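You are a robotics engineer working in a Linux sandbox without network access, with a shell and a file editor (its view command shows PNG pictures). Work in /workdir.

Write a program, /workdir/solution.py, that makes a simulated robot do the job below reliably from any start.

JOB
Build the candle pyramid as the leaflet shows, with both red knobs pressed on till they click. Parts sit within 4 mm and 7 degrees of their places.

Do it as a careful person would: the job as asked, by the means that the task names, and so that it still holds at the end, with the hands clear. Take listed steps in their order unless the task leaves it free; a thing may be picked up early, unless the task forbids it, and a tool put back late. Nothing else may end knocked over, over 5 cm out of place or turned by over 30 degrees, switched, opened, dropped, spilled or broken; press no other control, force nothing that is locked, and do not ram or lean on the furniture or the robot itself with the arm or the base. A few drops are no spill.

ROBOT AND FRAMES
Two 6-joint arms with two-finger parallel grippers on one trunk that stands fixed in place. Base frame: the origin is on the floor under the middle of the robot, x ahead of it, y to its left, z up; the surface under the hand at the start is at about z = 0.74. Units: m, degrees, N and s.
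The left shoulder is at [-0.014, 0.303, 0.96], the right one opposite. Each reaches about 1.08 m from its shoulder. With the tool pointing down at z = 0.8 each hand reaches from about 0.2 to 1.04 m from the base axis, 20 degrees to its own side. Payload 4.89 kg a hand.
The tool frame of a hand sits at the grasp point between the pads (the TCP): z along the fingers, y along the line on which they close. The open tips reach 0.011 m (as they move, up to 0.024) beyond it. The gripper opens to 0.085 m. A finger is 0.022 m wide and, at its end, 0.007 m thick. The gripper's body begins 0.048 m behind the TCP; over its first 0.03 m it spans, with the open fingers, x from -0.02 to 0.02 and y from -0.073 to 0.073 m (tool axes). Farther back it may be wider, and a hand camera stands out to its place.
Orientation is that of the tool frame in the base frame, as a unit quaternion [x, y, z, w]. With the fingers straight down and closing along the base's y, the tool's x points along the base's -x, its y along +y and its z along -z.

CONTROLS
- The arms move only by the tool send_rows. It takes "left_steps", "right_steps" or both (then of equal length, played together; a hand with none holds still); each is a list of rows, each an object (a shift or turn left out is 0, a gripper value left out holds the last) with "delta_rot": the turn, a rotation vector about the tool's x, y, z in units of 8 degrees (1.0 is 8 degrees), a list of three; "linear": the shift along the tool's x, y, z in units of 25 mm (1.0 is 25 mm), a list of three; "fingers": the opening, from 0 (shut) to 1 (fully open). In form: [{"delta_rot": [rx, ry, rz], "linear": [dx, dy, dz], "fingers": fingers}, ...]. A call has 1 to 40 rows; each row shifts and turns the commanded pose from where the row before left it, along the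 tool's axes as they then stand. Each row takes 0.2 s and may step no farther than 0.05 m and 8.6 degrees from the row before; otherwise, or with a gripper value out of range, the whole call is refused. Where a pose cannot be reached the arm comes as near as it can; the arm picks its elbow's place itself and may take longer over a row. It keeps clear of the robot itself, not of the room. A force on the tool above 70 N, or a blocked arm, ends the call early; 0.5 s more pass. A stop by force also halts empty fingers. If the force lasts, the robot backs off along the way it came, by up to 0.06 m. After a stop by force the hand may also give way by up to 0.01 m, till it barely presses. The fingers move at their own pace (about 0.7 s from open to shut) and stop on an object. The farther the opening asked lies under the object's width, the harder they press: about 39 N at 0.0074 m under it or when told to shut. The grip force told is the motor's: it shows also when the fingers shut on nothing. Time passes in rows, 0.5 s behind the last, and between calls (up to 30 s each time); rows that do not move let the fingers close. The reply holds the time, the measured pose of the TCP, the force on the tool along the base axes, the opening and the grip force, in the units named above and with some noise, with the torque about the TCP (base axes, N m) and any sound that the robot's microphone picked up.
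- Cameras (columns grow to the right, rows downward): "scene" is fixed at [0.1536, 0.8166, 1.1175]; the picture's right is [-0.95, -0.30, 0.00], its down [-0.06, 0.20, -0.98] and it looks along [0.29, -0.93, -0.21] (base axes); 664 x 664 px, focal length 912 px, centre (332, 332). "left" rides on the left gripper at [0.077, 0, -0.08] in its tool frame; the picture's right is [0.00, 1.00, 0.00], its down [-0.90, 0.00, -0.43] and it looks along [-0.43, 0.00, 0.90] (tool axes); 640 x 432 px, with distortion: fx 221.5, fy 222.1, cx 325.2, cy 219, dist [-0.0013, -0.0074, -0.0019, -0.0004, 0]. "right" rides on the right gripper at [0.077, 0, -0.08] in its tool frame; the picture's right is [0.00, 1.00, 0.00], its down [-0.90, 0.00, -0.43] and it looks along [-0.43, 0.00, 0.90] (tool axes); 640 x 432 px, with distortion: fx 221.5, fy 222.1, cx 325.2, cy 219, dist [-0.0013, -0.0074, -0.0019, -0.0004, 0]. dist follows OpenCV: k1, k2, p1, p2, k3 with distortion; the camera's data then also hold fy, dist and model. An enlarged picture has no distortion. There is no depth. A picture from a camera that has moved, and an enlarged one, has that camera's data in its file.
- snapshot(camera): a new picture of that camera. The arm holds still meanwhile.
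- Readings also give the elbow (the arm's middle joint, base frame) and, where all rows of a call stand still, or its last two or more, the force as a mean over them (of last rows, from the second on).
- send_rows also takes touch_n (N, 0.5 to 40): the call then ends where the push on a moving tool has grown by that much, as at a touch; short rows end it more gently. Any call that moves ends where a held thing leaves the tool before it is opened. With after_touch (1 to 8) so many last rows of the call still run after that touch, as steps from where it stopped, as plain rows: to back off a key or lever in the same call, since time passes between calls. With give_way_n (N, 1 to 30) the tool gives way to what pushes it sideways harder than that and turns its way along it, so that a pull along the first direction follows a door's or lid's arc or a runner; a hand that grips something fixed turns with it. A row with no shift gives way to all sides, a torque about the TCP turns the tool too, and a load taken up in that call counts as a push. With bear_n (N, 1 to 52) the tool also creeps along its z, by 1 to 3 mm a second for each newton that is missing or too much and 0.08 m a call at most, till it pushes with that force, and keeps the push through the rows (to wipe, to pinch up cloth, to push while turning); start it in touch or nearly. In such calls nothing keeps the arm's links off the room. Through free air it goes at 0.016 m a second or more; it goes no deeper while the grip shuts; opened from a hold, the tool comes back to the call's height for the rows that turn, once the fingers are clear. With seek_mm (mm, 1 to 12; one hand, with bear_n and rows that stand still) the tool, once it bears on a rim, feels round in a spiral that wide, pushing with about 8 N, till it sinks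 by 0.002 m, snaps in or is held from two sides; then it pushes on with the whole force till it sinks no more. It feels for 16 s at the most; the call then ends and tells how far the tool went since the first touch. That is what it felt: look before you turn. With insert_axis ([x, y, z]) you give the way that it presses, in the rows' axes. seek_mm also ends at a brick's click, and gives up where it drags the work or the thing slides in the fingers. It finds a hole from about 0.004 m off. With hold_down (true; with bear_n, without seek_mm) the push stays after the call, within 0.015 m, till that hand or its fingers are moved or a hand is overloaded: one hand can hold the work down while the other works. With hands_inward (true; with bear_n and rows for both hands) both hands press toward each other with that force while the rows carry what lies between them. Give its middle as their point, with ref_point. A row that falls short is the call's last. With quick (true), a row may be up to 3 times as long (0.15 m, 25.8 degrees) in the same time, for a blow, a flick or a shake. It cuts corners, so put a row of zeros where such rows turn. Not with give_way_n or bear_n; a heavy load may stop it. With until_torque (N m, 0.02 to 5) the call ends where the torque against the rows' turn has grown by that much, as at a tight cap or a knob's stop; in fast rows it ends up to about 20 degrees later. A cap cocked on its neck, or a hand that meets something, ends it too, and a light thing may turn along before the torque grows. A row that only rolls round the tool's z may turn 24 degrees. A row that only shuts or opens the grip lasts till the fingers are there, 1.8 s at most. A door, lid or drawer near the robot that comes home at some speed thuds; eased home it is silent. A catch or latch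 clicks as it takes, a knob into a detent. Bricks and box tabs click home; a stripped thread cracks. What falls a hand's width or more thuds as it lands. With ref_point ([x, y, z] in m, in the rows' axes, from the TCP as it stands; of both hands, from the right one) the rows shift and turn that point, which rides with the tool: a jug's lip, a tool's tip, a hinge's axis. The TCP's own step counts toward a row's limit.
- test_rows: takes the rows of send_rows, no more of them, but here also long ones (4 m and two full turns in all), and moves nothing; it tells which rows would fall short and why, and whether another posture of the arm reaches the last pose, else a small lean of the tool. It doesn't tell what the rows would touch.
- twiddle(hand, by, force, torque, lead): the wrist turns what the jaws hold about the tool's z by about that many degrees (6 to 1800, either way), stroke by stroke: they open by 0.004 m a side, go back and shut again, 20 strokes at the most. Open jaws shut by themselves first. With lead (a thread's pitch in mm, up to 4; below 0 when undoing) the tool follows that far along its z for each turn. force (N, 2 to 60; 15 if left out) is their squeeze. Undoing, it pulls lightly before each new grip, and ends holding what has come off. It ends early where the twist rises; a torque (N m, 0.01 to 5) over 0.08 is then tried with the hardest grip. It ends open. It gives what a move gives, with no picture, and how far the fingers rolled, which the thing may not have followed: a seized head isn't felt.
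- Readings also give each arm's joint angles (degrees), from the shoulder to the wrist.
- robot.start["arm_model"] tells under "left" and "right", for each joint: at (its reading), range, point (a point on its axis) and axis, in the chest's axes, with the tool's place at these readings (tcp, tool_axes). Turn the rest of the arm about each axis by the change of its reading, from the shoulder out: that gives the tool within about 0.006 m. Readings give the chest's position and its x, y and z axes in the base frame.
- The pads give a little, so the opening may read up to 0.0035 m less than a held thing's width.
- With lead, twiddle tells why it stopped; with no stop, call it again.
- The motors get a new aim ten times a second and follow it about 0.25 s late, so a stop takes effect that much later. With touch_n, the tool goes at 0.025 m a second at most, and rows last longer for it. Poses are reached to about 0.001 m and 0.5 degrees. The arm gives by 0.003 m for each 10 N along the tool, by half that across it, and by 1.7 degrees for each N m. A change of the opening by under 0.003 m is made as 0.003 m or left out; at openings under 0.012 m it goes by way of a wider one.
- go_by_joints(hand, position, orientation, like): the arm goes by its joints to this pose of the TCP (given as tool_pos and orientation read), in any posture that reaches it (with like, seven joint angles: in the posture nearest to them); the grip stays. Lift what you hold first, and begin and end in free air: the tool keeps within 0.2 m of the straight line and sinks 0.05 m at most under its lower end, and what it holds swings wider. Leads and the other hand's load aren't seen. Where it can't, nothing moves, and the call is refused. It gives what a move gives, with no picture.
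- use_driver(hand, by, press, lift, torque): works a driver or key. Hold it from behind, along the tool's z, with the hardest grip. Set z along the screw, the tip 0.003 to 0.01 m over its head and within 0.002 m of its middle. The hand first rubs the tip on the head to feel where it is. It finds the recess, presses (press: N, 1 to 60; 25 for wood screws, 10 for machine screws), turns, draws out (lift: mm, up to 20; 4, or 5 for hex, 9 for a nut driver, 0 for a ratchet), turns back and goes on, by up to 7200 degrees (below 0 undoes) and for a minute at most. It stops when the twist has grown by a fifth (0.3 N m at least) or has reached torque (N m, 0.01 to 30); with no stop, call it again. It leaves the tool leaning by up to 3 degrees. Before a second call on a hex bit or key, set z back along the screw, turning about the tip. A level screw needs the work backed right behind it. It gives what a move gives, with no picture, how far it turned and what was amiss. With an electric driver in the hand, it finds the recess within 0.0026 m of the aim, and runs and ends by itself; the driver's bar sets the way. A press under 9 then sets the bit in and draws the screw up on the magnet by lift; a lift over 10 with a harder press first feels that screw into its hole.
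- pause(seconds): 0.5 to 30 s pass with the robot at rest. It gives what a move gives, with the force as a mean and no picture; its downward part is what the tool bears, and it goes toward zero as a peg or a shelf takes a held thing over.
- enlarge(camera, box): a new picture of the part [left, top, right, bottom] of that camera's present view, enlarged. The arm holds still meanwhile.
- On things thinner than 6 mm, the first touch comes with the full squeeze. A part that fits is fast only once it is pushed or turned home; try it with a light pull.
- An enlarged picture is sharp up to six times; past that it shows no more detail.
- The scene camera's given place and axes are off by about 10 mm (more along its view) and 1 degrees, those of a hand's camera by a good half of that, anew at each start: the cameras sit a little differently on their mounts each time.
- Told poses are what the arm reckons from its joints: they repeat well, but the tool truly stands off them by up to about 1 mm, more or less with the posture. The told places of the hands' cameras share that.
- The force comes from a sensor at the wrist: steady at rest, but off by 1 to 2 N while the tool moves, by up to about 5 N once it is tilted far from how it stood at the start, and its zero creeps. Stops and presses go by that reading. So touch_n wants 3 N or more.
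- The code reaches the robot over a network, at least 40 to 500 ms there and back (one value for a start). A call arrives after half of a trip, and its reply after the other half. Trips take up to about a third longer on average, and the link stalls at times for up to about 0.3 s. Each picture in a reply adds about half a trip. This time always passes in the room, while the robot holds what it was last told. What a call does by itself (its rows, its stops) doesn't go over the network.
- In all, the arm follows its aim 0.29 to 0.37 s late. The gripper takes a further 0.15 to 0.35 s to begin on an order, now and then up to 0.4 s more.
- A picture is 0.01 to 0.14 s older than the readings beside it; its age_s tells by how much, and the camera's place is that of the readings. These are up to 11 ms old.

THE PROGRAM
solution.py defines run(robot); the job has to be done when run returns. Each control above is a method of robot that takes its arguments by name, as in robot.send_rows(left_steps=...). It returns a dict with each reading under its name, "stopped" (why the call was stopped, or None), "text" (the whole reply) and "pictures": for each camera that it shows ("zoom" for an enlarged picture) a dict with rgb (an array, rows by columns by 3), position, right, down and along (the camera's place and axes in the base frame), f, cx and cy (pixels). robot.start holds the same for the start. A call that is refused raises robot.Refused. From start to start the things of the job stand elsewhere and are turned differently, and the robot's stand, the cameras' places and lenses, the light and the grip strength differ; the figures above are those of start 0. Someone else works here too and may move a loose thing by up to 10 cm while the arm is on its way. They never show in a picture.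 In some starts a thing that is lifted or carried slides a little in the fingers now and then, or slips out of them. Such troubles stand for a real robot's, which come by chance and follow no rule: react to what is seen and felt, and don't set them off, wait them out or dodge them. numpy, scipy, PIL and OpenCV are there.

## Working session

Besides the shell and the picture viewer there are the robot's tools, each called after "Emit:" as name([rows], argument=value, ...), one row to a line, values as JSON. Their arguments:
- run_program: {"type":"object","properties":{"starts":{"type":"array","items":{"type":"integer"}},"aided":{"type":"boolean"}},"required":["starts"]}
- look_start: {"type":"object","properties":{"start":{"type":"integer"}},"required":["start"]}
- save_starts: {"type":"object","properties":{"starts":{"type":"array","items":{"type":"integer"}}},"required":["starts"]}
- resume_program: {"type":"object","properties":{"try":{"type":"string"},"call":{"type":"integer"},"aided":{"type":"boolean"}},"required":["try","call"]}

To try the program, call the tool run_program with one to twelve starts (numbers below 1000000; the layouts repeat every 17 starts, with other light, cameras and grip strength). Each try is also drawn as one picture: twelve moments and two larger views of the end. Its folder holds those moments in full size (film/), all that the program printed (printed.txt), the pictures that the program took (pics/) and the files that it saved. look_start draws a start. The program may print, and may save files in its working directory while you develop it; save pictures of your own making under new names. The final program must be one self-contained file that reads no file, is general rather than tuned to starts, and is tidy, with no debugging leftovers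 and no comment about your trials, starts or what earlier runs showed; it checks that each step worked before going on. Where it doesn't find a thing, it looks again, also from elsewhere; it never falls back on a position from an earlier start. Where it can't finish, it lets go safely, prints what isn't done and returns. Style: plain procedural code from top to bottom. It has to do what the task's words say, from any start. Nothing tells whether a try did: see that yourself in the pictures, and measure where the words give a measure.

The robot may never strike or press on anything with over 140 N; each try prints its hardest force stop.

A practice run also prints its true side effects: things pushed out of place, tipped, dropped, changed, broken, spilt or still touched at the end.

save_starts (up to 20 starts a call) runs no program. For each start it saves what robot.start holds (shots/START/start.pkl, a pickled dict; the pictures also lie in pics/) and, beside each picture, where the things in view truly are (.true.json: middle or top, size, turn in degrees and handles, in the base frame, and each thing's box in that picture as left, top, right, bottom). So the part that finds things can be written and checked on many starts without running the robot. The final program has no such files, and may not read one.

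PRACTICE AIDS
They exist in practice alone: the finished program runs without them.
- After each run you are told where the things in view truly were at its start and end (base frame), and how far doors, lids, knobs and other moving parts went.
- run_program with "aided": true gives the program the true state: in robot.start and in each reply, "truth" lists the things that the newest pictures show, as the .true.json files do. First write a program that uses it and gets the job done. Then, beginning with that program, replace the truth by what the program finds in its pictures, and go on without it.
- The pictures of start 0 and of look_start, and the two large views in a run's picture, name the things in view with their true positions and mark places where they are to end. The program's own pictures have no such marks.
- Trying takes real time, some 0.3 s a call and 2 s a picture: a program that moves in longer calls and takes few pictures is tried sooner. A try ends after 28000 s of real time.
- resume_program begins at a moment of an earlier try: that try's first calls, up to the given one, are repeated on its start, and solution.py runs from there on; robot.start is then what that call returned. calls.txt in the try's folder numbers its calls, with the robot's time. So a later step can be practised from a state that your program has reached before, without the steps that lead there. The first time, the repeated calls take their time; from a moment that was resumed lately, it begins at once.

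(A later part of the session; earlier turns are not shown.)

```bash
cd /workdir/dev; cat j_build.py
```

```text
# ---------------------------------------------------------------- building

# The seats in the leaflet's order: what goes there, what it goes into or onto, its place (on the turntable, or else on
# the base) and how deep it goes (mm).
SEATS = [(('turntable',), 'base', (0, 0, -8), 10),
         *[(FIGURES, 'turntable', (x, y, 12), 7) for x, y in NICHES],
         *[(('candle',), 'base', (x, y, -11), 12.4) for x, y in CUPS],
         *[(('pillar',), 'base', (x, y, -10), 10) for x, y in POSTS],
         (('spindle',), 'turntable', (0, 0, 19), 20),
         (('beam',), 'pillar', (0, 0, 100), 22),
         *[(('knob',), 'pillar', (x, y, 112), 10) for x, y in POSTS],
         (('wheel',), 'spindle', (0, 0, 137), 14)]
# The parts that may need a push, with the height of their tops (mm).
TIGHT = {'candle': 63, 'pillar': 132, 'spindle': 140, 'knob': 21}


def open_seats():
    return [seat for seat in SEATS if all(part['seat'] != seat for part in built())]


def pose_of(seat):
    _, host, spot, _ = seat
    pose = built(host)[0]['pose'] if host == 'turntable' and built(host) else raised(world['base'], -0.008 * (host == 'turntable'))
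    return frame(carry(pose, np.multiply(spot, MM)), turn(Z, heading(pose[:3, 0])))


def home_of(part):
    """The pose in its seat that is nearest to a part's present one."""
    seat = pose_of(part['seat'])
    off = heading(part['pose'][:3, 0]) - heading(seat[:3, 0])
    return spun(seat, off - wrap(off, PERIOD[part['kind']]) if part['kind'] in PERIOD else off)


def errors_of(part):
    """How far a part's middle is beside and above its place (mm), and how far the part is turned from it (degrees)."""
    home, middle = home_of(part), middle_of(part['kind'])
    x, y, z = (carry(part['pose'], middle) - carry(home, middle)) / MM
    return np.hypot(x, y), z, np.degrees(Rotation.from_matrix((inv(home) @ part['pose'])[:3, :3]).magnitude())


def sits_well(part):
    aside, above, turned = errors_of(part)
    return aside < 2.7 and abs(above) < 2.5 and turned < 4.5


def measure_seat(robot, hand, near, seat):
    """Looks at what a seat is in or on, and gives the seat's pose."""
    host, depth, target = seat[1], seat[3] * MM, pose_of(seat)
    if host == 'base':
        measure_base(robot, hand, near, target[:3, 3] + depth * Z)
        return pose_of(seat)
    if host == 'turntable':
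        if not inspect(robot, hand, near, built(host)[0], 1.5):
            raise Trouble('the turntable is not where it was')
        return pose_of(seat)
    rods = built('pillar') if seat[0] == ('beam',) else [min(built(host), key=lambda rod: apart(rod['pose'], target))]
    tops = [measure_top(robot, hand, near, rod) for rod in rods]
    off = wrap(heading(tops[0] - tops[1]) - heading(target[:3, 0]), 180) if len(tops) == 2 else 0
    return spun(frame(np.mean(tops, 0) - depth * Z, target[:3, :3]), off)


def place(robot, part, seat):
    """Carries the held part to its seat, measures both, and puts it in."""
    hand, kind, depth = part['hand'], part['kind'], seat[3] * MM
    part['tries'] += 1
    for _ in range(3):
        turned = choose_turn(part, pose_of(seat), depth)
        over = within_reach(hand, raised(spun(pose_of(seat), turned) @ inv(part['grip']), depth + (0.05 if kind == 'beam' else 0.02)))
        fly(robot, hand, over)
        target = spun(measure_seat(robot, hand, over, seat), turned)
        if kind == 'beam':
            top = measure_top(robot, hand, over, built('spindle')[0])
        fly(robot, hand, over)
        if not measure_grip(robot, hand, part):
            raise Trouble(f'the {kind} cannot be made out in the fingers')
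        if placing_risk(hand, kind, part['grip'], target, depth, 0.005, obstacles(), cKDTree(world['cloth'])) < np.inf:
            break
    else:
        raise Trouble(f'there is no room to put the {kind} in')
    threaded = kind != 'beam' or insert(robot, part, frame(top - 0.010 * Z, target[:3, :3]), 0.010)
    if not (threaded and insert(robot, part, target, depth)):
        raise Trouble(f'the {kind} does not go in')
    part.update(seat=seat, floor=target[2, 3] + (depth if kind in SUNK else 0), clicked=clicked(), pressed=0, righted=0)
    let_go(robot, part)
    part['pose'] = spun(target, -turned)


def straighten(robot, hand, part):
    """Grips a part that is askew in its seat and sets it right."""
    plan, floor, home = choose_grasp(part, part['pose'], 0, hands=[hand]), part['floor'], home_of(part)
    part['righted'] += 1
    if not plan:
        return
    seize(robot, part, plan)
    part['floor'] = floor
    measure_grip(robot, hand, part)
    seat, idle = part.pop('seat'), reading[hand]['force'][2]
    go(robot, hand, raised(home @ inv(part['grip']), max(0, (part['pose'] - home)[2, 3])), step=0.002, rest=2, touch_n=15)
    go(robot, hand, raised(home @ inv(part['grip']), 0.001 if part['kind'] in FIGURES else -0.002), step=0.002, rest=2, touch_n=7)
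    unload(robot, hand, idle)
    let_go(robot, part)
    part.update(seat=seat, pose=home)


def follow_turntable(part):
    """Keeps the turntable and the figures on it together, after one of them has been measured."""
    if part['kind'] in FIGURES:
        turntable, spot = built('turntable')[0], part['seat'][2]
        x, y, z = carry(inv(turntable['pose']), part['pose'][:3, 3]) / MM
        off = wrap(heading((x, y)) - heading(spot))
        if 5 < abs(off) < 60 and abs(np.hypot(x, y) - np.hypot(*spot[:2])) < 2.5 and abs(z - spot[2]) < 2.5:
            turntable['pose'] = spun(turntable['pose'], off)
    for figure in built(*FIGURES):
        if figure is not part:
            figure['pose'] = home_of(figure)


def secure(robot, hand, part):
    """Looks how a part sits in its seat, and presses it home or sets it right as long as there is need and hope."""
    kind = part['kind']
    while True:
        near = command[hand] if apart(command[hand], part['pose']) < 0.05 else lookout(hand, part)
        there = inspect(robot, hand, near, part, 2)
        if kind in ('turntable', *FIGURES):
            follow_turntable(part)
        aside, above, turned = errors_of(part)
        log('  seated', kind, there, aside, above, turned, part['clicked'])
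        if not there or apart(part['pose'], home_of(part)) > 0.005 or above > part['seat'][3] - 1 or tilt(part['pose']) > 20:
            del part['seat']
            raise Trouble(f'the {kind} is not in its seat')
        if kind in TIGHT and aside < 2.7 and part['pressed'] < 2 and (above > 2 or kind == 'knob' and not part['clicked']):
            push_home(robot, hand, part)
        elif not sits_well(part) and part['righted'] < 3:
            straighten(robot, hand, part)
        else:
            return


def review(robot):
    """Looks at all that is built from three sides, and sees to the parts that do not sit well."""
    hand = min(HANDS, key=lambda hand: np.linalg.norm(world['base'][:3, 3] - shoulder[hand]))
    make_room(robot, hand)
    views = list(round_base(robot, hand, ((-90, 0, 0.26, 0), (0, 20, 0.28, 0), (90, 0, 0.26, 0))))
    views = [dict(view, near=depth_map(view, built())) for view in views]
    pose, share = fit(slabs()[0], views, (2, 2, 1, 0.15, 0.15, 1))
    log('review', [v['n'] for v in views], share, (pose - world['base'])[:3, 3] / MM)
    if share < 0.4:
        raise Trouble('the base is not where it was')
    move_base(pose)
    for part in built('wheel') or sorted(built(), key=lambda part: SEATS.index(part['seat'])):
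        others = [thing for thing in parts if thing is not part]
        pose, share = refit(part, [dict(view, near=depth_map(view, others)) for view in views], 2)
        log('  review', part['kind'], share, np.array(errors_of(dict(part, pose=pose))))
        if share < 0.45 or not sits_well(dict(part, pose=pose)) or part['kind'] == 'knob' and not (part['clicked'] or part['pressed'] > 1):
            try:
                secure(robot, hand, part)
            except Trouble:
                if 'seat' in part:
                    raise


def choose_way(part, seat):
    """The plan for a part, and the resting place that it leads to if the part has to be gripped anew."""
    target, depth = pose_of(seat), seat[3] * MM
    plan = choose_grasp(part, target, depth)
    if plan and plan['cost'] < 3.4:
        return None, plan
    rest, relay = choose_relay(part, target, depth, plan['cost'] + 0.5 if plan else np.inf)
    return (rest, relay) if relay else (None, plan)


def fetch(robot, seat):
    """Takes the part that is easiest to get for a seat; gives it, and the place to lay it if it must be gripped anew."""
    def ease(part):
        plan = choose_grasp(part, pose_of(seat), seat[3] * MM)
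        return plan['cost'] if plan else np.inf
    choice = [part for part in parts if part['kind'] in seat[0] and 'seat' not in part]
    if not choice:
        raise Trouble(f"no {' or '.join(seat[0])} was found")
    part, looked = min(choice, key=ease), []
    while True:
        rest, plan = choose_way(part, seat)
        hand = plan['hand'] if plan else min(HANDS, key=lambda hand: np.linalg.norm(part['pose'][:3, 3] - shoulder[hand]))
        log(part['kind'], seat[2], hand, plan and ('slant', plan['slant'], 'firm', round(plan['firm'], 1), 'cost', round(plan['cost'], 2)), 'relay' * (rest is not None))
        make_room(robot, hand)
        if hand in looked:
            break
        looked.append(hand)
        if abs(reading[hand]['width'] - 0.06) > 0.01:
            set_fingers(robot, hand, 0.06)
        near = within_reach(hand, raised(plan['pick'], plan['rise'] + 0.01)) if plan else lookout(hand, part)
        if not inspect(robot, hand, near, part, 4):
            mistaken.append(part)
            raise Trouble(f"the {part['kind']} is not where it was")
    if not plan:
        raise Trouble(f"the {part['kind']} cannot be taken")
    failed.append((part['kind'], hand, plan['pick']))
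    seize(robot, part, plan)
    go(robot, hand, raised(plan['pick'], plan['rise']), step=0.008)
    return part, rest


def fill(robot, seat):
    """Does the next step toward filling a seat."""
    part, rest = in_hand(), None
    if part and (part['tries'] > 1 or part['kind'] not in seat[0]):
        put_back(robot, part)
        review(robot)
        return
    if part:
        make_room(robot, part['hand'])
    else:
        part, rest = fetch(robot, seat)
    if rest is not None:
        set_down(robot, part, spun(rest, part['turned']))
    else:
        hand = part['hand']
        place(robot, part, seat)
        secure(robot, hand, part)
    failed[-1:] = []


def take_stock(robot, attempt):
    """Raises both hands, checks what is built, and finds all other parts."""
    for hand in HANDS:
        retreat(robot, hand)
    views = survey(robot, attempt)
    if built() and not in_hand():
        review(robot)
    parts[:] = [part for part in parts if 'seat' in part or 'hand' in part]
    hiding = [part for part in built() if part['kind'] != 'turntable']
    find_all([dict(view, near=np.minimum(view['near'], depth_map(view, hiding))) for view in views])


def finish(robot):
    """Puts down what a hand still holds, and takes both hands clear."""
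    for hand in HANDS:
        try:
            retreat(robot, hand)
            if held(hand):
                put_back(robot, held(hand))
            park(robot, hand)
        except (Trouble, robot.Refused) as trouble:
            print(f'The {hand} hand could not be put away: {trouble}.')


def run(robot):
    wake(robot)
    setbacks = []
    while len(setbacks) < 20 and setbacks.count(len(built())) < 6:
        try:
            take_stock(robot, len(setbacks))
            while open_seats():
                checkpoint()
                if open_seats()[0][0] in (('spindle',), ('wheel',)) and not in_hand():
                    review(robot)
                fill(robot, open_seats()[0])
            break
        except (Trouble, robot.Refused) as trouble:
            log('TROUBLE', trouble)
            print(f'Setback: {trouble}.')
            setbacks.append(len(built()))
    finish(robot)
    undone = [' or '.join(seat[0]) + ' not in place' for seat in open_seats()]
    undone += [part['kind'] + ' askew' for part in built() if not sits_well(part)]
    undone += ['no click heard from a knob' for part in built('knob') if not part['clicked']]
    print('Not done: ' + ', '.join(undone) + '.' if undone else 'The pyramid is built.')
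```

```bash
cd /workdir/dev; cat f_plan.py h_work.py
```

```text
# ---------------------------------------------------------------- routes and grasps

# For each kind: where along its axis it is gripped (from, best, to), its width there, how far the finger tips
# pass that point, and the height on the part under which the tips must not go (all mm).
GRIP = {'tree': (15, 17, 19, 26, 8, 6), 'snowman': (16, 18, 20, 25, 8, 6), 'candle': (35, 45, 53, 14, 12, 20),
        'pillar': (89, 98, 106, 18, 12, 20), 'spindle': (100, 118, 132, 8, 15, 30), 'turntable': (25, 30, 35, 22, 8, 20.5),
        'wheel': (27, 32, 36, 18, 7.5, 23), 'knob': (10, 11, 12, 24, 7, 3), 'beam': (6, 6, 9, 24, 4, 1.5)}


def obstacles(without=None, cloth=False):
    things = [dict(kind=kind, pose=world[kind]) for kind in ('base', 'leaflet', *PLATE) if kind in world]
    things += [part for part in parts if part is not without and not part.get('hand')]
    points = [carry(thing['pose'], SKIN[thing['kind']]) for thing in things]
    return cKDTree(np.vstack(points + [world['cloth']] * cloth))


def laden_balls(hand, width):
    """The gripper, and what it holds, as balls in the tool frame."""
    balls, part = hand_balls(round(width, 3)), held(hand)
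    if part:
        points = carry(part['grip'], SKIN[part['kind']][::7])
        balls = np.vstack([balls, np.column_stack([points, np.full(len(points), MM)])])
    return balls


def gaps(hand, pose, balls, tree):
    """How far each of the balls, and of the arm's lower links, is from the table, the things on it and the wall."""
    links = posture(hand, pose)[2]
    centres, radii = np.vstack([carry(pose, balls[:, :3]), links[:, :3]]), np.r_[balls[:, 3], links[:, 3]]
    distance = np.minimum(centres[:, 2] - TABLE, radii + 0.02)
    for group, bound in ((radii < 0.012, 0.032), (radii >= 0.012, 0.08)):
        distance[group] = np.minimum(distance[group], tree.query(centres[group], distance_upper_bound=bound)[0])
    return np.minimum(distance - radii, headroom(centres, radii) + 0.02)


def ways(hand, start, goal):
    """Ways from start to goal as corner poses: the direct one, then up, across and down. A load is kept low."""
    yield [start, goal]
    path, swerves = (goal - start)[:3, 3] * [1, 1, 0], (0, 0.07, -0.07, 0.15, -0.15)
    aside = np.cross(Z, unit(path)) if np.linalg.norm(path) > 0.05 else toward(heading(start[:3, 3] - shoulder[hand]))
    options = itertools.product((0, 0.02, 0.04, 0.07, 0.1, 0.14, 0.19), swerves, swerves)
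    for rise, first, last in sorted(options, key=lambda way: way[0] + (0.2 if held(hand) else 0.8) * (abs(way[1]) + abs(way[2]))):
        a, b = (within_reach(hand, raised(pose, max(start[2, 3], goal[2, 3]) + rise - pose[2, 3])) for pose in (start, goal))
        leg = route(hand, a, b, 0.02)
        bends = [within_reach(hand, shifted(leg[k], swerve * aside)) for k, swerve in ((len(leg) // 8, first), (-1 - len(leg) // 8, last)) if swerve]
        if all(reachable(hand, bend, -0.003) for bend in bends):
            yield [start, a, *bends, b, goal]


def clear_ways(hand, goal, width):
    """Lists of poses that lead to a goal: first the mildest ways that are well clear of everything, then the narrow ones."""
    tree, balls = obstacles(cloth=True), laden_balls(hand, max(reading[hand]['width'], width or 0))
    ends, narrow = min(gaps(hand, pose, balls, tree).min() for pose in (command[hand], goal)), []
    for corners in ways(hand, command[hand], goal):
        level, gap = corners[1:-1] or corners, np.inf
        for pose in itertools.chain(level, *(route(hand, a, b, 0.012) for a, b in zip(level, level[1:]))):
            gap = min(gap, gaps(hand, pose, balls, tree).min())
            if gap < 0.002:
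                break
        if gap >= 0.002:
            legs = [route(hand, a, b) + [b] for a, b in zip(corners, corners[1:]) if not np.allclose(a, b, atol=1e-5)]
            poses = sum(legs, []) or [goal]
            if gap >= (min(0.014, ends - 0.001) if len(corners) == 2 and ends > 0.007 else 0.014):
                if held(hand) and len(corners) > 2: log('   carry', [np.round(c[:3, 3], 2).tolist() for c in corners])
                yield poses
            else:
                narrow.append((gap, poses))
    yield from (poses for _, poses in sorted(narrow, key=lambda way: -way[0]))


def fly_to_any(robot, hand, goals, width=None):
    """Goes to the first of some poses that there is a way to; tells whether there was one."""
    for goal in goals:
        for poses in itertools.islice(clear_ways(hand, goal, width), 24):
            verdict = test(robot, hand, poses)
            if 'fall short' not in verdict:
                send(robot, hand, poses, width=width, rest=1)
                return True
            if 'no clear posture' in verdict:
                break
    return False


def fly(robot, hand, goal, width=None):
    if not fly_to_any(robot, hand, [goal], width):
        raise Trouble(f'the {hand} hand has no clear way')


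def parking(hand):
    swing = np.clip(heading(world['base'][:3, 3] - shoulder[hand]) - 65 * SIDE[hand], -55, 25)
    return frame([*(shoulder[hand] + 0.33 * toward(swing))[:2], 0.98], pointing(swing))


def park(robot, hand):
    if apart(command[hand], parking(hand)) > 0.03:
        fly(robot, hand, parking(hand))


def make_room(robot, hand):
    """Parks the other arm."""
    park(robot, other(hand))


def opening(kind):
    return (GRIP[kind][3] + 12) * MM


def plain_grip(kind, slant):
    """A part's pose in the tool, when the tool is so many degrees off its axis (above zero, with the camera high)."""
    _, place, _, width, bite, lowest = GRIP[kind]
    axes = turn(Y, 180 - slant)
    corner = place - bite * abs(axes[2, 2]) - 11 * abs(axes[0, 2])
    return frame((finger_reach(width * MM) - bite * MM) * Z, axes) @ frame(-(place + max(0, lowest - corner)) * MM * Z)


def firmness(kind, grip):
    """How far (mm) inside the pads' edges they touch the part."""
    low, _, high, width, _, _ = GRIP[kind]
    x, _, z = carry(grip, np.linspace(low, high, 15)[:, None] * MM * Z).T / MM
    return np.minimum(11 - abs(x), finger_reach(width * MM) / MM - z).max()


def risk(hand, pose, kind, rise, tree, cloth):
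    """A rating of the way straight down to a pose with the fingers a little open; infinite where it cannot be gone."""
    if not (reachable(hand, pose) and reachable(hand, raised(pose, rise), 0.002)):
        return np.inf
    balls = hand_balls(round(opening(kind), 3))
    (_, pitch, _, roll), stretch, links = posture(hand, pose)
    needed = np.where(np.r_[balls[:, 3], links[:, 3]] > 0.0045, 0.005, 0.0007)
    total = 25 * max(0, stretch - 0.77) + 0.01 * max(0, abs(roll) - 130)
    for height in np.arange(0, rise, 0.012):
        gap = gaps(hand, raised(pose, height), balls, tree) - needed
        if gap.min() < 0:
            return np.inf
        total += 0.03 * (np.maximum(0, 1 - gap / 0.01) ** 2).sum()
    if cloth.n:
        total += 0.05 * (cloth.query(carry(pose, balls[:, :3]), distance_upper_bound=0.045)[0] < balls[:, 3] + 0.004).sum()
    return total


def rise_for(kind, pose, tool):
    """How far the tool has to rise for the finger tips to be well over a part."""
    tips = carry(tool, hand_balls(round(opening(kind), 3))[:, :3])[:, 2].min()
    return max(0.03, carry(pose, SKIN[kind])[:, 2].max() + 0.012 - tips)


def turns_for(kind):
    """The turns about its own axis with which a part may go into its seat."""
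    return np.arange(0, 360, PERIOD.get(kind, 15))


def placing_risk(hand, kind, grip, seat, depth, spare, tree, cloth):
    tool = seat @ inv(grip)
    return risk(hand, raised(tool, spare), kind, max(rise_for(kind, seat, tool), depth + 0.015), tree, cloth)


def choose_turn(part, seat, depth):
    """The turn with which the held part is best put into its seat."""
    hand, kind, tree, cloth = part['hand'], part['kind'], obstacles(), cKDTree(world['cloth'])

    def cost(turned):
        rating = placing_risk(hand, kind, part['grip'], spun(seat, turned), depth, 0.001, tree, cloth)
        if rating == np.inf:
            rating = 5 + placing_risk(hand, kind, part['grip'], spun(seat, turned), depth, 0.005, tree, cloth)
        return rating + 0.002 * posture_change(hand, spun(seat, turned) @ inv(part['grip']))
    least, turned = min((cost(turned), turned) for turned in part['turned'] + turns_for(kind))
    if least == np.inf:
        raise Trouble(f'the {kind} cannot be put in as it lies in the fingers')
    return turned


def choose_grasp(part, seat, depth, limit=np.inf, hands=HANDS):
    """The best way to take a part so that it can be put straight into a seat: hand, grip, and both tool poses."""
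    kind, pose, best = part['kind'], part['pose'], dict(cost=limit)
    tree, cloth = obstacles(part), cKDTree(world['cloth'])
    tips = hand_balls(GRIP[kind][3] * MM)
    tips = np.vstack([balls[balls[:, 2] > 0.012] for balls in (tips, hand_balls(round(opening(kind), 3)))])
    if tilt(pose) < 30:
        spins = np.arange(0, 360, {'beam': 180, 'turntable': 22.5}.get(kind, 15))
    else:
        spins = heading(pose[2, :3]) + np.array([0, 12, -12, 25, -25, 180, 192, 168, 205, 155])
    effort = {a: 0.00035 * ((tilt(pose) - a) ** 2 + (tilt(seat) - a) ** 2) + 0.004 * a for a in np.arange(0, 100, 7.5)}
    slants = [sign * a for a in sorted(effort, key=effort.get) for sign in ((-1, 1) if a else (1,)) if abs(tilt(seat) - a) < 70]
    for slant, hand in itertools.product(slants, hands):
        rough = effort[abs(slant)] + 0.3 * (apart(command[hand], parking(hand)) < 0.03)
        places = {}
        for spin in spins:
            tool = spun(pose, spin) @ inv(plain_grip(kind, slant))
            if rough > best['cost'] or tool[2, 2] > -0.4 or not reachable(hand, tool):
                continue
            for _ in range(5):
                tool = raised(tool, max(0, 0.0013 - gaps(hand, tool, tips, tree).min()))
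            grip, rise = inv(tool) @ pose, rise_for(kind, pose, tool)
            firm = firmness(kind, grip)
            cost = rough + 0.25 * max(0, 6.5 - firm) ** 2 + 0.002 * posture_change(hand, tool)
            cost += sum(0.7 for tried in failed if tried[:2] == (kind, hand) and (tried[2] * tool)[:3, :3].sum() > 2.7)
            if firm > 2 and cost < best['cost']:
                cost += risk(hand, tool, kind, rise, tree, cloth)
            if firm <= 2 or cost >= best['cost']:
                continue
            for turned in turns_for(kind) - spin * (kind not in PERIOD):
                key = (round(turned + spin) % 360, *np.round(grip[:3, 3], 3))
                if key not in places:
                    places[key] = placing_risk(hand, kind, grip, spun(seat, turned), depth, 0.003 if kind in FIGURES else 0.001, tree, cloth)
                if cost + places[key] < best['cost']:
                    best = dict(cost=cost + places[key], hand=hand, grip=grip, pick=tool, rise=rise, turned=turned, slant=slant, firm=firm)
    return best if 'hand' in best else None


def resting_places(part):
    """Poses in which a part can be laid down on a clear spot of the table, nearest to the base first."""
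    kind, things = part['kind'], obstacles(part, cloth=True).data
    room = cKDTree(things[:, :2]).query(world['table'])[0] - np.linalg.norm(SKIN[kind] - middle_of(kind), axis=1).max()
    spots = sorted(world['table'][room > 0.025], key=lambda spot: np.linalg.norm(spot - world['base'][:2, 3]))
    chosen = []
    for spot in spots:
        if len(chosen) < 5 and all(np.linalg.norm(spot - earlier) > 0.07 for earlier in chosen):
            chosen.append(spot)
    attitude = resting(kind, RESTS[kind][0][0], TABLE)
    return [frame([*spot, 0], turn(Z, a)) @ attitude for spot in chosen for a in range(0, 360, 30)]


def choose_relay(part, seat, depth, limit):
    """A pose on the table from which a part is much easier to put into its seat, and the way to lay it there."""
    best = None, None
    for rest in resting_places(part):
        kept, part['pose'] = part['pose'], rest
        onward = choose_grasp(part, seat, depth, min(limit, 3))
        part['pose'] = kept
        plan = onward and choose_grasp(part, rest, 0, limit - onward['cost'])
        if plan:
            best, limit = (rest, plan), plan['cost'] + onward['cost'] - 0.3
            if plan['cost'] < 1.3:
                break
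    return best


def posture_change(hand, pose):
    return abs(posture(hand, pose)[0] - posture(hand, command[hand])[0])[1:].sum()


# ---------------------------------------------------------------- measuring from close by

def look_round(robot, hand, near, thing, focus, margin=0.012):
    """Two enlarged pictures of these points of a thing, from either side of a tool pose."""
    tree, balls = obstacles(cloth=True), laden_balls(hand, reading[hand]['width'])
    across = unit(near[:3, 1] * [1, 1, 0])
    ahead, views = np.cross(Z, across), []
    for side in (1, -1):
        best = -1, None
        for forth, aside, up in itertools.product((0, 0.05, -0.05, 0.11, -0.11), (0.04, 0.015), (0, 0.04, 0.09)):
            shift = forth * ahead + side * aside * across + up * Z
            tool = within_reach(hand, shifted(near, shift))
            steepness = 90 - angle_between((tool @ CAMERA)[:3, 3] - focus.mean(0), Z)
            rating = min(steepness, 45) / 60 + 4 * aside - 1.5 * np.linalg.norm(shift)
            if rating + 1 > best[0] and reachable(hand, tool, -0.003) and gaps(hand, tool, balls, tree).min() > 0.008:
                best = max(best, (rating + foreseen(hand, tool, focus, thing), tool), key=lambda option: option[0])
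        if best[1] is not None and fly_to_any(robot, hand, best[1:]):
            views.append(look(robot, hand, focus, thing, margin))
    return views


def lookout(hand, part):
    """A tool pose from which the camera has a part before it, with the fingers above all that stands near."""
    middle = carry(part['pose'], middle_of(part['kind']))
    tops = [carry(thing['pose'], SKIN[thing['kind']])[:, 2].max() for thing in parts if apart(thing['pose'], part['pose']) < 0.15]
    yaw, height = heading(middle - shoulder[hand]) - 9 * SIDE[hand], max(tops + [middle[2]]) + 0.045
    poses = [frame([*(middle - (0.03 + 0.003 * lean) * toward(yaw))[:2], height], pointing(yaw, lean)) for lean in (0, 15, 30, -15, 45)]
    return next((pose for pose in poses if reachable(hand, pose, 0.005)), within_reach(hand, poses[2]))


def bare_points(part, low=-1.0):
    """Some points of a part's surface that are not down in a hole, from a height along its axis upward."""
    points = carry(part['pose'], SKIN[part['kind']][SKIN[part['kind']][:, 2] > low][::5])
    return points[points[:, 2] > part.get('floor', 0)]


def inspect(robot, hand, near, part, slack):
    """Looks at a part from two sides, and round about if it has moved, and updates its pose; tells whether it is there."""
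    views = look_round(robot, hand, near, part, bare_points(part), 0.008 + 2 * slack * MM)
    pose, share = refit(part, views, slack)
    found = dict(pose=pose)
    log('  inspect', part['kind'], [v['n'] for v in views], 'share', share, 'moved', (pose - part['pose'])[:3, 3] / MM, 'at', pose[:3, 3], 'tilt', tilt(pose))
    if share < 0.55:
        views = look_round(robot, hand, raised(near, 0.03), part, bare_points(part), 0.045)
        pose, share = max((pose, share), refit(part, views, slack + 2), key=lambda result: result[1])
        found = dict(pose=pose)
        if part['kind'] != 'turntable' or 'seat' not in part:
            found, share = max((found, share), find_near(part, views), key=lambda result: result[1] + 0.12 * (result[0] is found))
        log('  again', part['kind'], [v['n'] for v in views], 'share', share, 'moved', (found['pose'] - part['pose'])[:3, 3] / MM, 'tilt', tilt(found['pose']))
    if share > 0.4:
        part.update(found)
    return share > 0.4


def measure_base(robot, hand, near, spot):
    base = dict(kind='base', pose=world['base'])
    points = carry(base['pose'], outline('base', 1000 * Z)[:, :3] * MM)
    views = look_round(robot, hand, near, base, points[np.linalg.norm(points - spot, axis=1) < (0.11 if apart(frame(spot), base['pose']) < 0.03 else 0.07)])
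    pose, share = fit(base, views, (2, 2, 1, 0.15, 0.15, 1))
    log('  base', [v['n'] for v in views], 'share', share, 'moved', (pose - base['pose'])[:3, 3] / MM, heading(pose[:3, 0]) - heading(base['pose'][:3, 0]), tilt(pose))
    if share < 0.4:
        raise Trouble('the base is not where it was')
    move_base(pose)


def measure_top(robot, hand, near, rod):
    """The middle of the upper end of a pillar or the spindle."""
    top = 2 * middle_of(rod['kind'])
    views = look_round(robot, hand, near, rod, bare_points(rod, top[2] - 0.045))
    lean = 2 if rod['kind'] == 'spindle' else 0.7
    pose, share = fit(rod, views, (1, 1, 0.7, lean, lean, 0))
    log('  top', rod['kind'], [v['n'] for v in views], 'share', share, 'moved', (carry(pose, top) - carry(rod['pose'], top)) / MM, 'tilt', tilt(pose))
    if share < 0.3:
        raise Trouble(f"the {rod['kind']} is not where it was")
    rod['pose'] = pose
    return carry(pose, top)


def measure_grip(robot, hand, part):
    """Looks how the part lies in the fingers."""
    kind = part['kind']
    views = [look(robot, hand, carry(part['pose'], SKIN[kind]), part)]
    part['pose'] = views[0]['tool'] @ part['grip']
    anchor = spun(part['pose'], heading(part['grip'][1, :3]) - 90) @ frame(GRIP[kind][1] * MM * Z)
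    spin = 1 if kind in ('turntable', 'wheel') else 0.1 if kind == 'beam' else 0
    pose, share = fit(part, views, (0.4, 0.4, 0.7, 0.5, 1, 2 * spin), anchor)
    for slack in ((3, 0.4, 4, 2.5, 6, 7 * spin), (5, 0.5, 9, 3, 14, 12 * spin)):
        loose = fit(part, views, slack, anchor)
        log('   grip', views[0]['n'], share, loose[1])
        if loose[1] > share + 0.04:
            pose, share = loose
        if share > 0.6:
            break
    log('  grip', views[0]['n'], 'share', share, 'shift', (inv(anchor) @ pose @ inv(part['pose']) @ anchor)[:3, 3] / MM, 'foot', (pose - part['pose'])[:3, 3] / MM, 'turn', Rotation.from_matrix((inv(anchor) @ pose @ inv(part['pose']) @ anchor)[:3, :3]).as_rotvec(degrees=True))
    if share > 0.35:
        part.update(pose=pose, grip=inv(views[0]['tool']) @ pose)
    return share > 0.35
```

```bash
cd /workdir/dev; cat e_find.py g_start.py
```

```text
# ---------------------------------------------------------------- finding things by their colours

CELL = 0.0025


def tints(image):
    """Log brightness, red over green, and green over blue."""
    r, g, b = cv2.split(np.log(image))
    return cv2.merge([(r + g + b) / 3, r - g, g - b])


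def learn_table_colour(hand, views):
    """Takes the table's colour in this hand's camera from a ring round the base."""
    ring = carry(world['base'], np.vstack([circle(0, 0, -20, r, 60)[:, :3] for r in (112, 120, 128)]) * MM)
    seen = [sample(tints(view['image']), project(view, ring)[None])[0, in_sight(view, ring)] for view in views]
    table_colour[hand] = np.median(np.vstack(seen), 0)
    for view in views:
        view.pop('colours', None)


def colours(view):
    """For each pixel how much it is of each of the colours, and last whether the gripper leaves it free."""
    if 'colours' not in view:
        light, red, yellow = cv2.split(tints(view['image']) - table_colour[view['hand']])

        def over(value, low, high):
            return np.clip((value - low) / (high - low), 0, 1)
        free = np.uint8(view['near'] > 1)
        if 'leaflet' in world:
            sheet = carry(world['leaflet'], SKIN['leaflet'])
            sheet = project(view, sheet[carry(inv(view['camera']), sheet)[:, 2] > 0.02]) / 4
            if len(sheet):
                cv2.fillConvexPoly(free, cv2.convexHull(np.int32(sheet)), 0)
        free = cv2.erode(free, np.ones((3, 3), np.uint8))
        free = cv2.resize(free, None, fx=4, fy=4)[:light.shape[0], :light.shape[1]]
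        layers = [over(red - yellow, 0.2, 0.5) * over(red, 0.25, 0.45),
                  over(red, -0.15, -0.35) * over(yellow, -0.2, -0.05),
                  over(red, 0.08, 0.15) * over(yellow, 0.08, 0.17) * over(red - yellow, 0.3, 0.15),
                  over(red + yellow, -0.04, -0.12) * over(red, -0.25, -0.15) * over(light, -0.75, -0.45),
                  over(light, -0.6, -1.0) * over(abs(red + 0.08), 0.3, 0.2) * over(yellow, 0.05, -0.05),
                  over(yellow, 0.04, 0.1) * over(red, 0.15, 0.1) * over(red, -0.1, -0.02) * over(yellow, 0.45, 0.35),
                  over(yellow - red, 0.3, 0.5) * over(red, -0.15, -0.05),
                  over(abs(red), 0.07, 0.04) * over(abs(yellow), 0.08, 0.05) * over(abs(light), 0.9, 0.6), np.ones_like(red)]
        view['colours'] = cv2.merge([np.float32(layer * free) for layer in layers])
    return view['colours']


def atlas(views, centre, half):
    """A square of the table, on which level slices through the views are drawn as they are needed."""
    return dict(views=views, corner=np.subtract(centre[:2], half), size=int(2 * half / CELL), slices={})


def level_slice(chart, z):
    """The colours that the views show, on average, at each point of the chart at this height."""
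    level = round(z / 0.004)
    if level not in chart['slices']:
        total = np.zeros((chart['size'], chart['size'], 9), np.float32)
        for view in chart['views']:
            back = inv(view['camera'])
            lens = np.array([[view['f'], 0, view['centre'][0]], [0, view['f'], view['centre'][1]], [0, 0, 1]])
            plane = lens @ np.column_stack([back[:3, 1] * CELL, back[:3, 0] * CELL, carry(back, [*chart['corner'], level * 0.004])])
            steps = np.arange(chart['size'])
            depth = np.float32(plane[2, 2] + plane[2, 0] * steps + plane[2, 1] * steps[:, None])
            seen = cv2.warpPerspective(colours(view), plane, total.shape[:2], flags=cv2.INTER_LINEAR | cv2.WARP_INVERSE_MAP)
            total += seen * (depth > 0.05)[..., None]
        chart['slices'][level] = np.uint8(255 * total[..., :8] / (total[..., 8:] + 0.1 * len(chart['views']))).transpose(2, 0, 1).copy()
    return chart['slices'][level]


def marks(points, colour, weight):
    """Points (mm) of a pattern that should have a colour, or with a weight below zero should not."""
    return [(*point[:3], colour, weight / len(points)) for point in points]


def match(chart, pattern, attitudes, allowed=None, count=1):
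    """The best places for a pattern of marks in any of the attitudes, as (score, pose), best first."""
    pattern, size = np.array(pattern), chart['size']
    best, which = np.zeros((size, size), np.float32), np.zeros((size, size), int)
    for k, attitude in enumerate(attitudes):
        score = np.zeros((size, size), np.float32)
        for point, (colour, weight) in zip(carry(attitude, pattern[:, :3] * MM), pattern[:, 3:]):
            i, j = np.round(point[:2] / CELL).astype(int)
            layer = level_slice(chart, max(point[2], TABLE))[int(colour), max(i, 0):size + min(i, 0), max(j, 0):size + min(j, 0)]
            score[max(-i, 0):size - max(i, 0), max(-j, 0):size - max(j, 0)] += np.float32(weight / 255) * layer
        if allowed is not None:
            score *= allowed[k]
        which[score > best] = k
        best = np.maximum(best, score)
    found = []
    for _ in range(count):
        i, j = np.unravel_index(best.argmax(), best.shape)
        found.append((float(best[i, j]), shifted(attitudes[which[i, j]], [*(chart['corner'] + CELL * np.array([i, j])), 0])))
        cv2.circle(best, (int(j), int(i)), 8, 0, -1)
    return found


def covered(chart, things, margin=0.0):
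    """The cells of the chart that lie under these things."""
    mask = np.zeros((chart['size'], chart['size']), np.uint8)
    for thing in things:
        cells = (carry(thing['pose'], SKIN[thing['kind']])[:, :2] - chart['corner']) / CELL
        cv2.fillConvexPoly(mask, cv2.convexHull(np.int32(cells[:, ::-1] + 0.5)), 1)
    return cv2.dilate(mask, disc(margin)) > 0


def disc(radius):
    return cv2.getStructuringElement(cv2.MORPH_ELLIPSE, (2 * round(radius / CELL) + 1,) * 2)


def brightness(views, pose, holes, z):
    """How bright the views are where a thing at this pose has its holes."""
    points = carry(pose, np.array([(x + dx, y + dy, z) for x, y in holes for dx, dy, _ in regular(4, 1.5, 0)]) * MM)
    seen = np.vstack([sample(view['image'], project(view, points)[None])[0, in_sight(view, points)] for view in views])
    return seen.mean() if len(seen) else np.inf


def find_base(views):
    """The base's pose as these views show it, or None."""
    chart = atlas(views, [0.6, 0], 0.6)
    rim = regular(8, 82, 0, 22.5)
    rough = marks(rim + regular(4, 62, 0, 90), ORANGE, 1) + marks(regular(16, 118, -20), ORANGE, -1)
    score, pose = match(chart, rough, [frame(BASE * Z)])[0]
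    if score < 0.25:
        return None
    cups = [(x + dx, y + dy, 1) for x, y in CUPS for dx, dy, _ in regular(4, 11, 0)]
    pattern = marks(cups, BRASS, 1) + marks([(0, 72, 0), (0, -72, 0), (82, 0, 0), (-82, 0, 0)], ORANGE, 0.3)
    score, pose = match(atlas(views, pose[:3, 3], 0.12), pattern, [frame(BASE * Z, turn(Z, a)) for a in range(0, 90, 3)])[0]
    off = heading(pose[:3, 0]) - heading(world.get('base', pose)[:3, 0])
    starts = [spun(pose, wrap(off, 90) - off)] if built('turntable') else [spun(pose, wrap(off + a, 180) - off) for a in (0, 90)]
    fits = [fit(dict(kind='base', pose=start), views, (3, 3, 3, 0.3, 0.3, 1.5)) for start in starts]
    pose, share = min(fits, key=lambda result: brightness(views, result[0], POSTS, 0))
    log('  find base', score, share, pose[:3, 3], heading(pose[:3, 0]))
    return pose if share > 0.3 else None


def find_boards(views):
    """Finds the two peg boards. They stand side by side along the wall, which tells where that is."""
    chart = atlas(views, world['base'][:3, 3], 0.55)
    for kind, (a, b) in PLATE.items():
        pattern = marks(lines(rectangle(a - 8, b - 8, 0), 6), PALE, 1) + marks(lines(rectangle(a + 10, b + 10, -10), 6), PALE, -1)
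        score, pose = match(chart, pattern, [frame(BOARD * Z, turn(Z, a)) for a in range(0, 180, 3)])[0]
        pose, share = fit(dict(kind=kind, pose=pose), views, (3, 3, 0, 0, 0, 1.5))
        log(kind, score, share)
        if score > 0.3 and share > 0.4:
            world[kind] = pose
    if all(kind in world for kind in PLATE):
        a, b = (world[kind][:3, 3] for kind in PLATE)
        world['back'] = frame((a + b) / 2, turn(Z, heading(a + b) + wrap(heading(a - b) + 90 - heading(a + b), 180)))


def find_leaflet(views):
    """Finds the leaflet, which stands before the wall; its printed parts are left out of all later searches."""
    middle, up, across = world['base'][:3, 3], unit(LEAFLET[3] - LEAFLET[0]), np.linspace(-190, 190, 7)
    rim = [y * Y + 10 * up for y in across] + [y * Y + h * up for y in (-195, 195) for h in (50, 90, 130)]
    beside = [(-14, y, 0) for y in across] + [y * Y + h * up for y in (-228, 228) for h in (10, 50, 90)]
    ahead = heading(world['back'][:3, 0] if 'back' in world else middle)
    attitudes = [frame(TABLE * Z, turn(Z, ahead + a)) for a in range(-45, 46, 3)]
    score, pose = match(atlas(views, middle, 0.55), marks(rim, WHITE, 1) + marks(beside, WHITE, -1), attitudes)[0]
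    log('leaflet', score)
    if score > 0.5:
        world['leaflet'] = fit(dict(kind='leaflet', pose=pose), views, (4, 4, 0, 0, 1, 1.5))[0]
    for view in views:
        view.pop('colours', None)


def spine(*heights):
    return [z * Z for z in heights]


def rings(radius, *heights):
    return [point for z in heights for point in regular(4 if radius < 30 else 12, radius, z, 45)]


COUNT = {'turntable': 1, 'beam': 1, 'candle': 4, 'knob': 2, 'wheel': 1, 'spindle': 1, 'pillar': 2, 'tree': 1, 'snowman': 1}
SUNK = {'turntable': 10, 'candle': 11, 'pillar': 10, 'spindle': 11, 'tree': 7, 'snowman': 7}
FIGURES = ('tree', 'snowman')
PERIOD = {'turntable': 180, 'beam': 180, 'wheel': 36}
RESTS = {'tree': [(99, 15), (60, 20)], 'snowman': [(99, 15), (60, 20)], 'candle': [(90, 10)], 'pillar': [(90, 5)],
         'spindle': [(90, 3)], 'turntable': [(13, 45)], 'beam': [(0, 4)], 'knob': [(0, 360)], 'wheel': [(0, 360)]}
PATTERN = {
    'turntable': marks(rings(42, 19), WHITE, 0.7) + marks(spine(25, 32), ORANGE, 0.3) + marks(rings(62, 19), WHITE, -0.7),
    'beam': marks([(x, y, 9) for x in (-80, -50, -20, 20, 50, 80) for y in (-7, 7)], GREEN, 1)
    + marks([(x, y, 6) for x in (-70, 0, 70) for y in (-22, 22)] + [(-95, 0, 6), (95, 0, 6)], GREEN, -1),
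    'wheel': marks(rings(6, 20, 28, 36), ORANGE, 0.7) + marks(rings(60, 10), PALE, 0.3) + marks(rings(32, 15) + spine(70, 80, 90), ORANGE, -0.7),
    'candle': marks(rings(3, 16, 30, 42, 54), RED, 1) + marks(rings(16, 20, 45), RED, -0.7),
    'knob': marks(rings(7, 6, 14), RED, 1) + marks(rings(20, 9), RED, -0.5) + marks(spine(44, 52), RED, -0.7),
    'pillar': marks(rings(5, 20, 45, 65, 85, 105), ORANGE, 1) + marks(rings(19, 30, 70, 100), ORANGE, -1),
    'spindle': marks(spine(*range(16, 140, 12)), ORANGE, 1) + marks(rings(10, 30, 70, 110), ORANGE, -1),
    'tree': marks(rings(7, 17) + rings(4, 31) + spine(38, 44), GREEN, 0.75) + marks(spine(4, 8), ORANGE, 0.25)
    + marks(rings(21, 18) + rings(15, 44) + spine(-4, 2, 64), GREEN, -0.5),
    'snowman': marks(rings(6, 17) + spine(24, 37), WHITE, 0.6) + marks(spine(47, 50), BLACK, 0.25) + marks(spine(3, 5), ORANGE, 0.15)
    + marks(rings(21, 18) + rings(17, 38) + spine(-4, 50, 62), WHITE, -0.7)}


def resting(kind, slant, ground):
    """A part's pose when its axis is so far off the vertical, its middle over the origin and its lowest point on the ground."""
    pose = frame(axes=turn(Y, slant)) @ frame(-middle_of(kind))
    return raised(pose, ground - carry(pose, SKIN[kind])[:, 2].min())


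def attitudes_of(kind):
    """The ways in which a part usually stands or lies, each with the height of the ground."""
    found = [(frame((BOARD - SUNK[kind] * MM) * Z), BOARD)] if kind in SUNK else []
    for ground, (slant, step) in itertools.product((TABLE, BOARD), RESTS[kind]):
        pose = resting(kind, slant, ground)
        found += [(frame(axes=turn(Z, a)) @ pose, ground) for a in range(0, 360, step)]
    return found


def middle_of(kind):
    return SKIN[kind][:, 2].max() / 2 * Z


def sway(kind, slack):
    """The turn about its middle that moves a part's ends by one and a half times the slack (mm)."""
    return np.degrees(1.5 * slack * MM / np.linalg.norm(SKIN[kind] - middle_of(kind), axis=1).max())


def loose_part(kind, pose):
    """A record of a part; its floor is the height under which it is hidden in a hole."""
    return dict(kind=kind, pose=pose, floor=(pose[2, 3] + SUNK[kind] * MM) * (tilt(pose) < 8) if kind in SUNK else 0)


def slabs():
    return [dict(kind=kind, pose=world[kind]) for kind in ('base', *PLATE) if kind in world]


def table_top(chart):
    """The cells of the chart that are on the table: the outline round all bare wood that adjoins the slabs."""
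    wood = cv2.morphologyEx(np.uint8(level_slice(chart, TABLE)[BARE] > 150), cv2.MORPH_OPEN, disc(0.008))
    labels = cv2.connectedComponents(wood | covered(chart, slabs(), 0.025))[1]
    cells = np.argwhere(np.isin(labels, labels[covered(chart, slabs())]))
    top = cv2.dilate(cv2.fillConvexPoly(0 * wood, cv2.convexHull(np.int32(cells[:, ::-1])), 1), disc(0.01)) > 0
    spots = chart['corner'] + CELL * np.argwhere(top)
    top[top] = headroom(np.column_stack([spots, np.full(len(spots), TABLE)]), np.zeros(len(spots))) > 0
    return top


def find_loose(chart, kind, count):
    """Up to so many parts of a kind, at places that no known part takes up."""
    taken = [part for part in parts if not part.get('hand') and ('seat' not in part or kind in ('wheel', 'pillar', 'spindle'))]
    free, high = table_top(chart) & ~covered(chart, taken, 0.005), covered(chart, slabs())
    if kind in ('wheel', 'pillar', 'spindle'):
        free &= ~covered(chart, slabs()[:1])
    trust = free * 0.6 ** sum(covered(chart, [part]) for part in mistaken if part['kind'] == kind)
    masks = {TABLE: trust * ~high, BOARD: trust * cv2.dilate(np.uint8(high), disc(0.005))}
    attitudes, grounds = zip(*attitudes_of(kind))
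    found = match(chart, PATTERN[kind], attitudes, [masks[ground] for ground in grounds], count + 2)
    log('  found', kind, [(round(score, 2), carry(pose, middle_of(kind)).round(3).tolist(), round(tilt(pose))) for score, pose in found])
    found = [(score, loose_part(kind, pose)) for score, pose in found if score > 0.25]
    if len(found) > count > 0 and found[count][0] > found[count - 1][0] - 0.15:
        found.sort(key=lambda result: -result[0] - refit(result[1], chart['views'], 3)[1])
        log('  ranked', [round(score, 2) for score, _ in found])
    return [part for _, part in found[:count]]


def find_cloth(chart):
    """Points all through the room that a green cloth may take up."""
    green = np.uint8(level_slice(chart, TABLE + 0.008)[GREEN] > 130) & ~covered(chart, parts, 0.003)
    region = cv2.dilate(cv2.morphologyEx(green, cv2.MORPH_OPEN, disc(0.018)), disc(0.025)) & ~covered(chart, parts, 0.003)
    points = []
    for z in np.arange(TABLE + 0.004, 0.88, 0.008):
        layers = level_slice(chart, z).astype(int)
        cells = 2 * np.argwhere((region & (layers[GREEN] > 60) & (layers[GREEN] + layers[WHITE] > 170))[::2, ::2])
        points.append(np.column_stack([chart['corner'] + CELL * cells, np.full(len(cells), z)]))
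    return np.vstack(points)


def refit(part, views, slack):
    """A part's pose from views of it, and the share of its outline found; it may be some slack (mm) off."""
    kind, lean, spin = part['kind'], sway(part['kind'], slack), 4 * (part['kind'] in PERIOD)

    def fitted(start):
        thing = dict(part, pose=start)
        free = fit(thing, views, (slack, slack, slack, lean, lean, spin), start @ frame(middle_of(kind)))
        level = fit(thing, views, (slack, slack, 0.7, 1, 1, spin)) if tilt(start) < 8 else free
        return level if level[1] > free[1] - 0.08 else free
    starts = [spun(part['pose'], a) for a in ((0, 9, 18, -9) if kind == 'wheel' else (0,))]
    if kind == 'turntable' and not (built(*FIGURES) or in_hand()):
        pose = fitted(part['pose'])[0]
        starts = [min((spun(pose, a) for a in range(-90, 90, 2)), key=lambda p: brightness(views, p, NICHES, 19))]
    return max(map(fitted, starts), key=lambda result: result[1])


def find_near(part, views):
    """Searches close views for a part in any attitude; gives a new record of it and the share of its outline found."""
    kind, step = part['kind'], min(15, int(2 * sway(part['kind'], 4)))
    chart = atlas(views, carry(part['pose'], middle_of(kind)), np.linalg.norm(SKIN[kind] - middle_of(kind), axis=1).max() + 0.035)
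    groups = [[pose for pose, _ in attitudes_of(kind) if (tilt(pose) < 1) == upright] for upright in (True, False)]
    for slant in range(0, 45 if kind in PERIOD else 181, step):
        poses = [resting(kind, slant, TABLE + height) for height in np.arange(0.002, 0.06, 0.008)]
        groups.append([frame(axes=turn(Z, a)) @ pose for pose in poses for a in range(0, 360, step)])
    found = [match(chart, PATTERN[kind], group)[0] for group in groups if group]
    poses = [pose for score, pose in found if score > max(0.15, 0.75 * max(result[0] for result in found))]
    if kind in ('candle', 'pillar'):
        poses += [pose @ frame(2 * middle_of(kind), turn(X, 180)) for pose in poses if tilt(pose) > 45]
    fits = [refit(loose_part(kind, pose), views, 3) for pose in poses]
    log('   near', round(max(r[0] for r in found), 2), sorted([(round(float(s), 2), round(tilt(p))) for p, s in fits])[::-1][:5])
    pose, share = max(fits, key=lambda result: result[1], default=(part['pose'], 0))
    return loose_part(kind, pose), share


def find_all(views):
    """Takes stock of the furnishings and of all parts that are not yet built in."""
    if 'leaflet' not in world:
        find_leaflet(views)
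    find_boards(views)
    chart = atlas(views, world['base'][:3, 3], 0.55)
    for kind, count in COUNT.items():
        for part in find_loose(chart, kind, count - sum(part['kind'] == kind for part in parts)):
            if tilt(part['pose']) < 8:
                part['pose'] = refit(part, views, 2.5)[0]
            parts.append(part)
    world['cloth'] = find_cloth(chart)
    bare = (level_slice(chart, TABLE)[BARE] > 100) & table_top(chart)
    bare = cv2.morphologyEx(np.uint8(bare | covered(chart, slabs() + parts, 0.02)), cv2.MORPH_CLOSE, disc(0.01))
    world['table'] = chart['corner'] + 4 * CELL * np.argwhere(cv2.erode(bare, disc(0.045), borderValue=0)[::4, ::4])


# ---------------------------------------------------------------- getting the lie of the table

def wake(robot):
    note(robot.start)
    for store in (parts, failed, mistaken, world, *offsets.values()):
        store.clear()
    world.update(cloth=np.zeros((0, 3)), calibrated=[])
    for hand in HANDS:
        command[hand], mount[hand] = reading[hand]['pose'], CAMERA
        picture = robot.start['pictures'][hand]
        lens[hand] = dict(f=picture['f'], centre=np.array([picture['cx'], picture['cy']]), size=np.array(picture['rgb'].shape[1::-1]))
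        table_colour[hand] = np.float32([4.93, 0.10, 0.14])
        shoulder[hand] = np.add(robot.start['chest position'], robot.start['arm_model'][hand]['point'][0])


def seek_base(robot):
    """Looks for the base from where the hands are, and then from high over each side of the table."""
    for swing, hand in itertools.product((None, 0, 25, -25), HANDS):
        if swing is not None:
            yaw = SIDE[hand] * swing
            fly(robot, hand, frame(shoulder[hand] + 0.4 * toward(yaw) + 0.15 * Z, pointing(yaw, 20)))
        pose = find_base([look(robot, hand)])
        if pose is not None:
            return spun(pose, 180 * (pose[:3, 1] @ pose[:3, 3] < 0))
        if swing is not None:
            fly(robot, hand, frame(shoulder[hand] + 0.4 * X + 0.15 * Z, pointing(0)))
    raise Trouble('the base was not found')


def round_base(robot, hand, sides):
    """Goes to these sides of the base in turn, and gives an enlarged view of it and of what is built from each."""
    middle, things = world['base'][:3, 3], [slabs()[0], *built()]
    points = np.vstack([carry(thing['pose'], SKIN[thing['kind']][::20]) for thing in things])
    yaw = heading(middle - shoulder[hand]) - 9 * SIDE[hand]
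    for roll, lean, distance, aside in sides:
        poses = [aimed(middle + aside * toward(yaw + 90), distance + extra, pointing(yaw, lean + more, roll))
                 for more in (0, 10, 20, 30, 40) for extra in (0, 0.04, 0.08, 0.12)]
        poses = [pose for pose in poses if reachable(hand, pose, 0.01) and pose[2, 3] > max(0.925, points[:, 2].max() + 0.05)]
        if fly_to_any(robot, hand, poses[:9:4]):
            yield look(robot, hand, points, margin=0.03)


def calibrate(robot, hand):
    """Looks at the base from several sides and works out how the camera really sits on the hand."""
    seen, sides = [], ((0, 25, 0.34, 0), (-80, 0, 0.27, 0), (-150, 0, 0.30, 0), (0, 0, 0.24, 0.08), (0, 0, 0.24, -0.08),
                       (0, -15, 0.24, 0), (80, 0, 0.27, 0), (150, 10, 0.30, 0))
    for view in round_base(robot, hand, sides):
        pose = find_base([view])
        if pose is not None:
            world['base'] = fit(dict(kind='base', pose=pose), [view], (1, 1, 2, 0.7, 0.7, 0.3))[0]
            seen.append((view['told'], inv(view['camera']) @ world['base']))
            learn_table_colour(hand, [view])
    level = frame([*world['base'][:2, 3], BASE], turn(Z, heading(world['base'][:3, 0])))

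    def misfit(x):
        base = nudged(level, np.r_[x[6:9], 0, 0, x[9]])
        errors = [inv(base) @ np.mean(offsets[hand], 0) @ told @ nudged(CAMERA, x[:6]) @ local for told, local in seen]
        errors = [np.r_[e[:3, 3] / 0.00015, Rotation.from_matrix(e[:3, :3]).as_rotvec(degrees=True) / [0.12, 0.12, 0.06]] for e in errors]
        return np.r_[np.ravel(errors), x[:3] / 0.007, x[3:6] / 0.01, x[8] / 0.0005]
    result = least_squares(misfit, np.zeros(10), loss='soft_l1', f_scale=2, x_scale='jac')
    log('mount', hand, len(seen), result.x[:3] / MM, np.degrees(result.x[3:6]), world['base'][:3, 3], heading(world['base'][:3, 0]), np.sqrt(np.mean(result.fun ** 2)))
    if len(seen) < 3 or np.sqrt(np.mean(result.fun ** 2)) > 3.5:
        raise Trouble(f'the views of the {hand} camera do not agree on where the base is')
    mount[hand], world['base'] = nudged(CAMERA, result.x[:6]), nudged(level, np.r_[result.x[6:9], 0, 0, result.x[9]])
    world['calibrated'].append(hand)


def overview(robot, hand, attempt):
    """Whole pictures from above this hand's side of the base, from other places at each attempt."""
    middle, views = world['base'][:3, 3], []
    for angle, far, lean in ((0, 0.06, 0), (30, 0.28, 12), (80, 0.32, 4), (125, 0.26, -8)):
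        spot = middle + far * toward(heading(-middle) + SIDE[hand] * angle) + min(attempt, 1) * 0.07 * toward(137 * attempt)
        yaw = heading(spot - shoulder[hand]) - 10 * SIDE[hand]
        poses = [frame([*(spot - pull * toward(yaw))[:2], 1.05], pointing(yaw, lean + 100 * pull)) for pull in (0, 0.04, 0.08, 0.12, 0.16)]
        if fly_to_any(robot, hand, [pose for pose in poses if reachable(hand, pose, 0.01)]):
            views.append(look(robot, hand))
            if 'back' not in world:
                find_boards(views)
    return views


def survey(robot, attempt):
    """Finds the base and makes sure of the cameras; gives views of the whole table."""
    views = []
    if len(world['calibrated']) < 2:
        world['base'] = seek_base(robot)
    for hand in ('right', 'left'):
        make_room(robot, hand)
        if hand not in world['calibrated']:
            calibrate(robot, hand)
        seen = overview(robot, hand, attempt)
        log('overview', hand, [v['n'] for v in seen])
        views += seen
    pose = find_base(views)
    if pose is None:
        raise Trouble('the base was not found')
    if apart(pose, world['base']) > 0.002 or angle_between(pose[:3, 0], world['base'][:3, 0]) > 1:
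        move_base(frame([*pose[:2, 3], BASE], turn(Z, heading(pose[:3, 0]))))
    for hand in HANDS:
        learn_table_colour(hand, [view for view in views if view['hand'] == hand])
    return views
```

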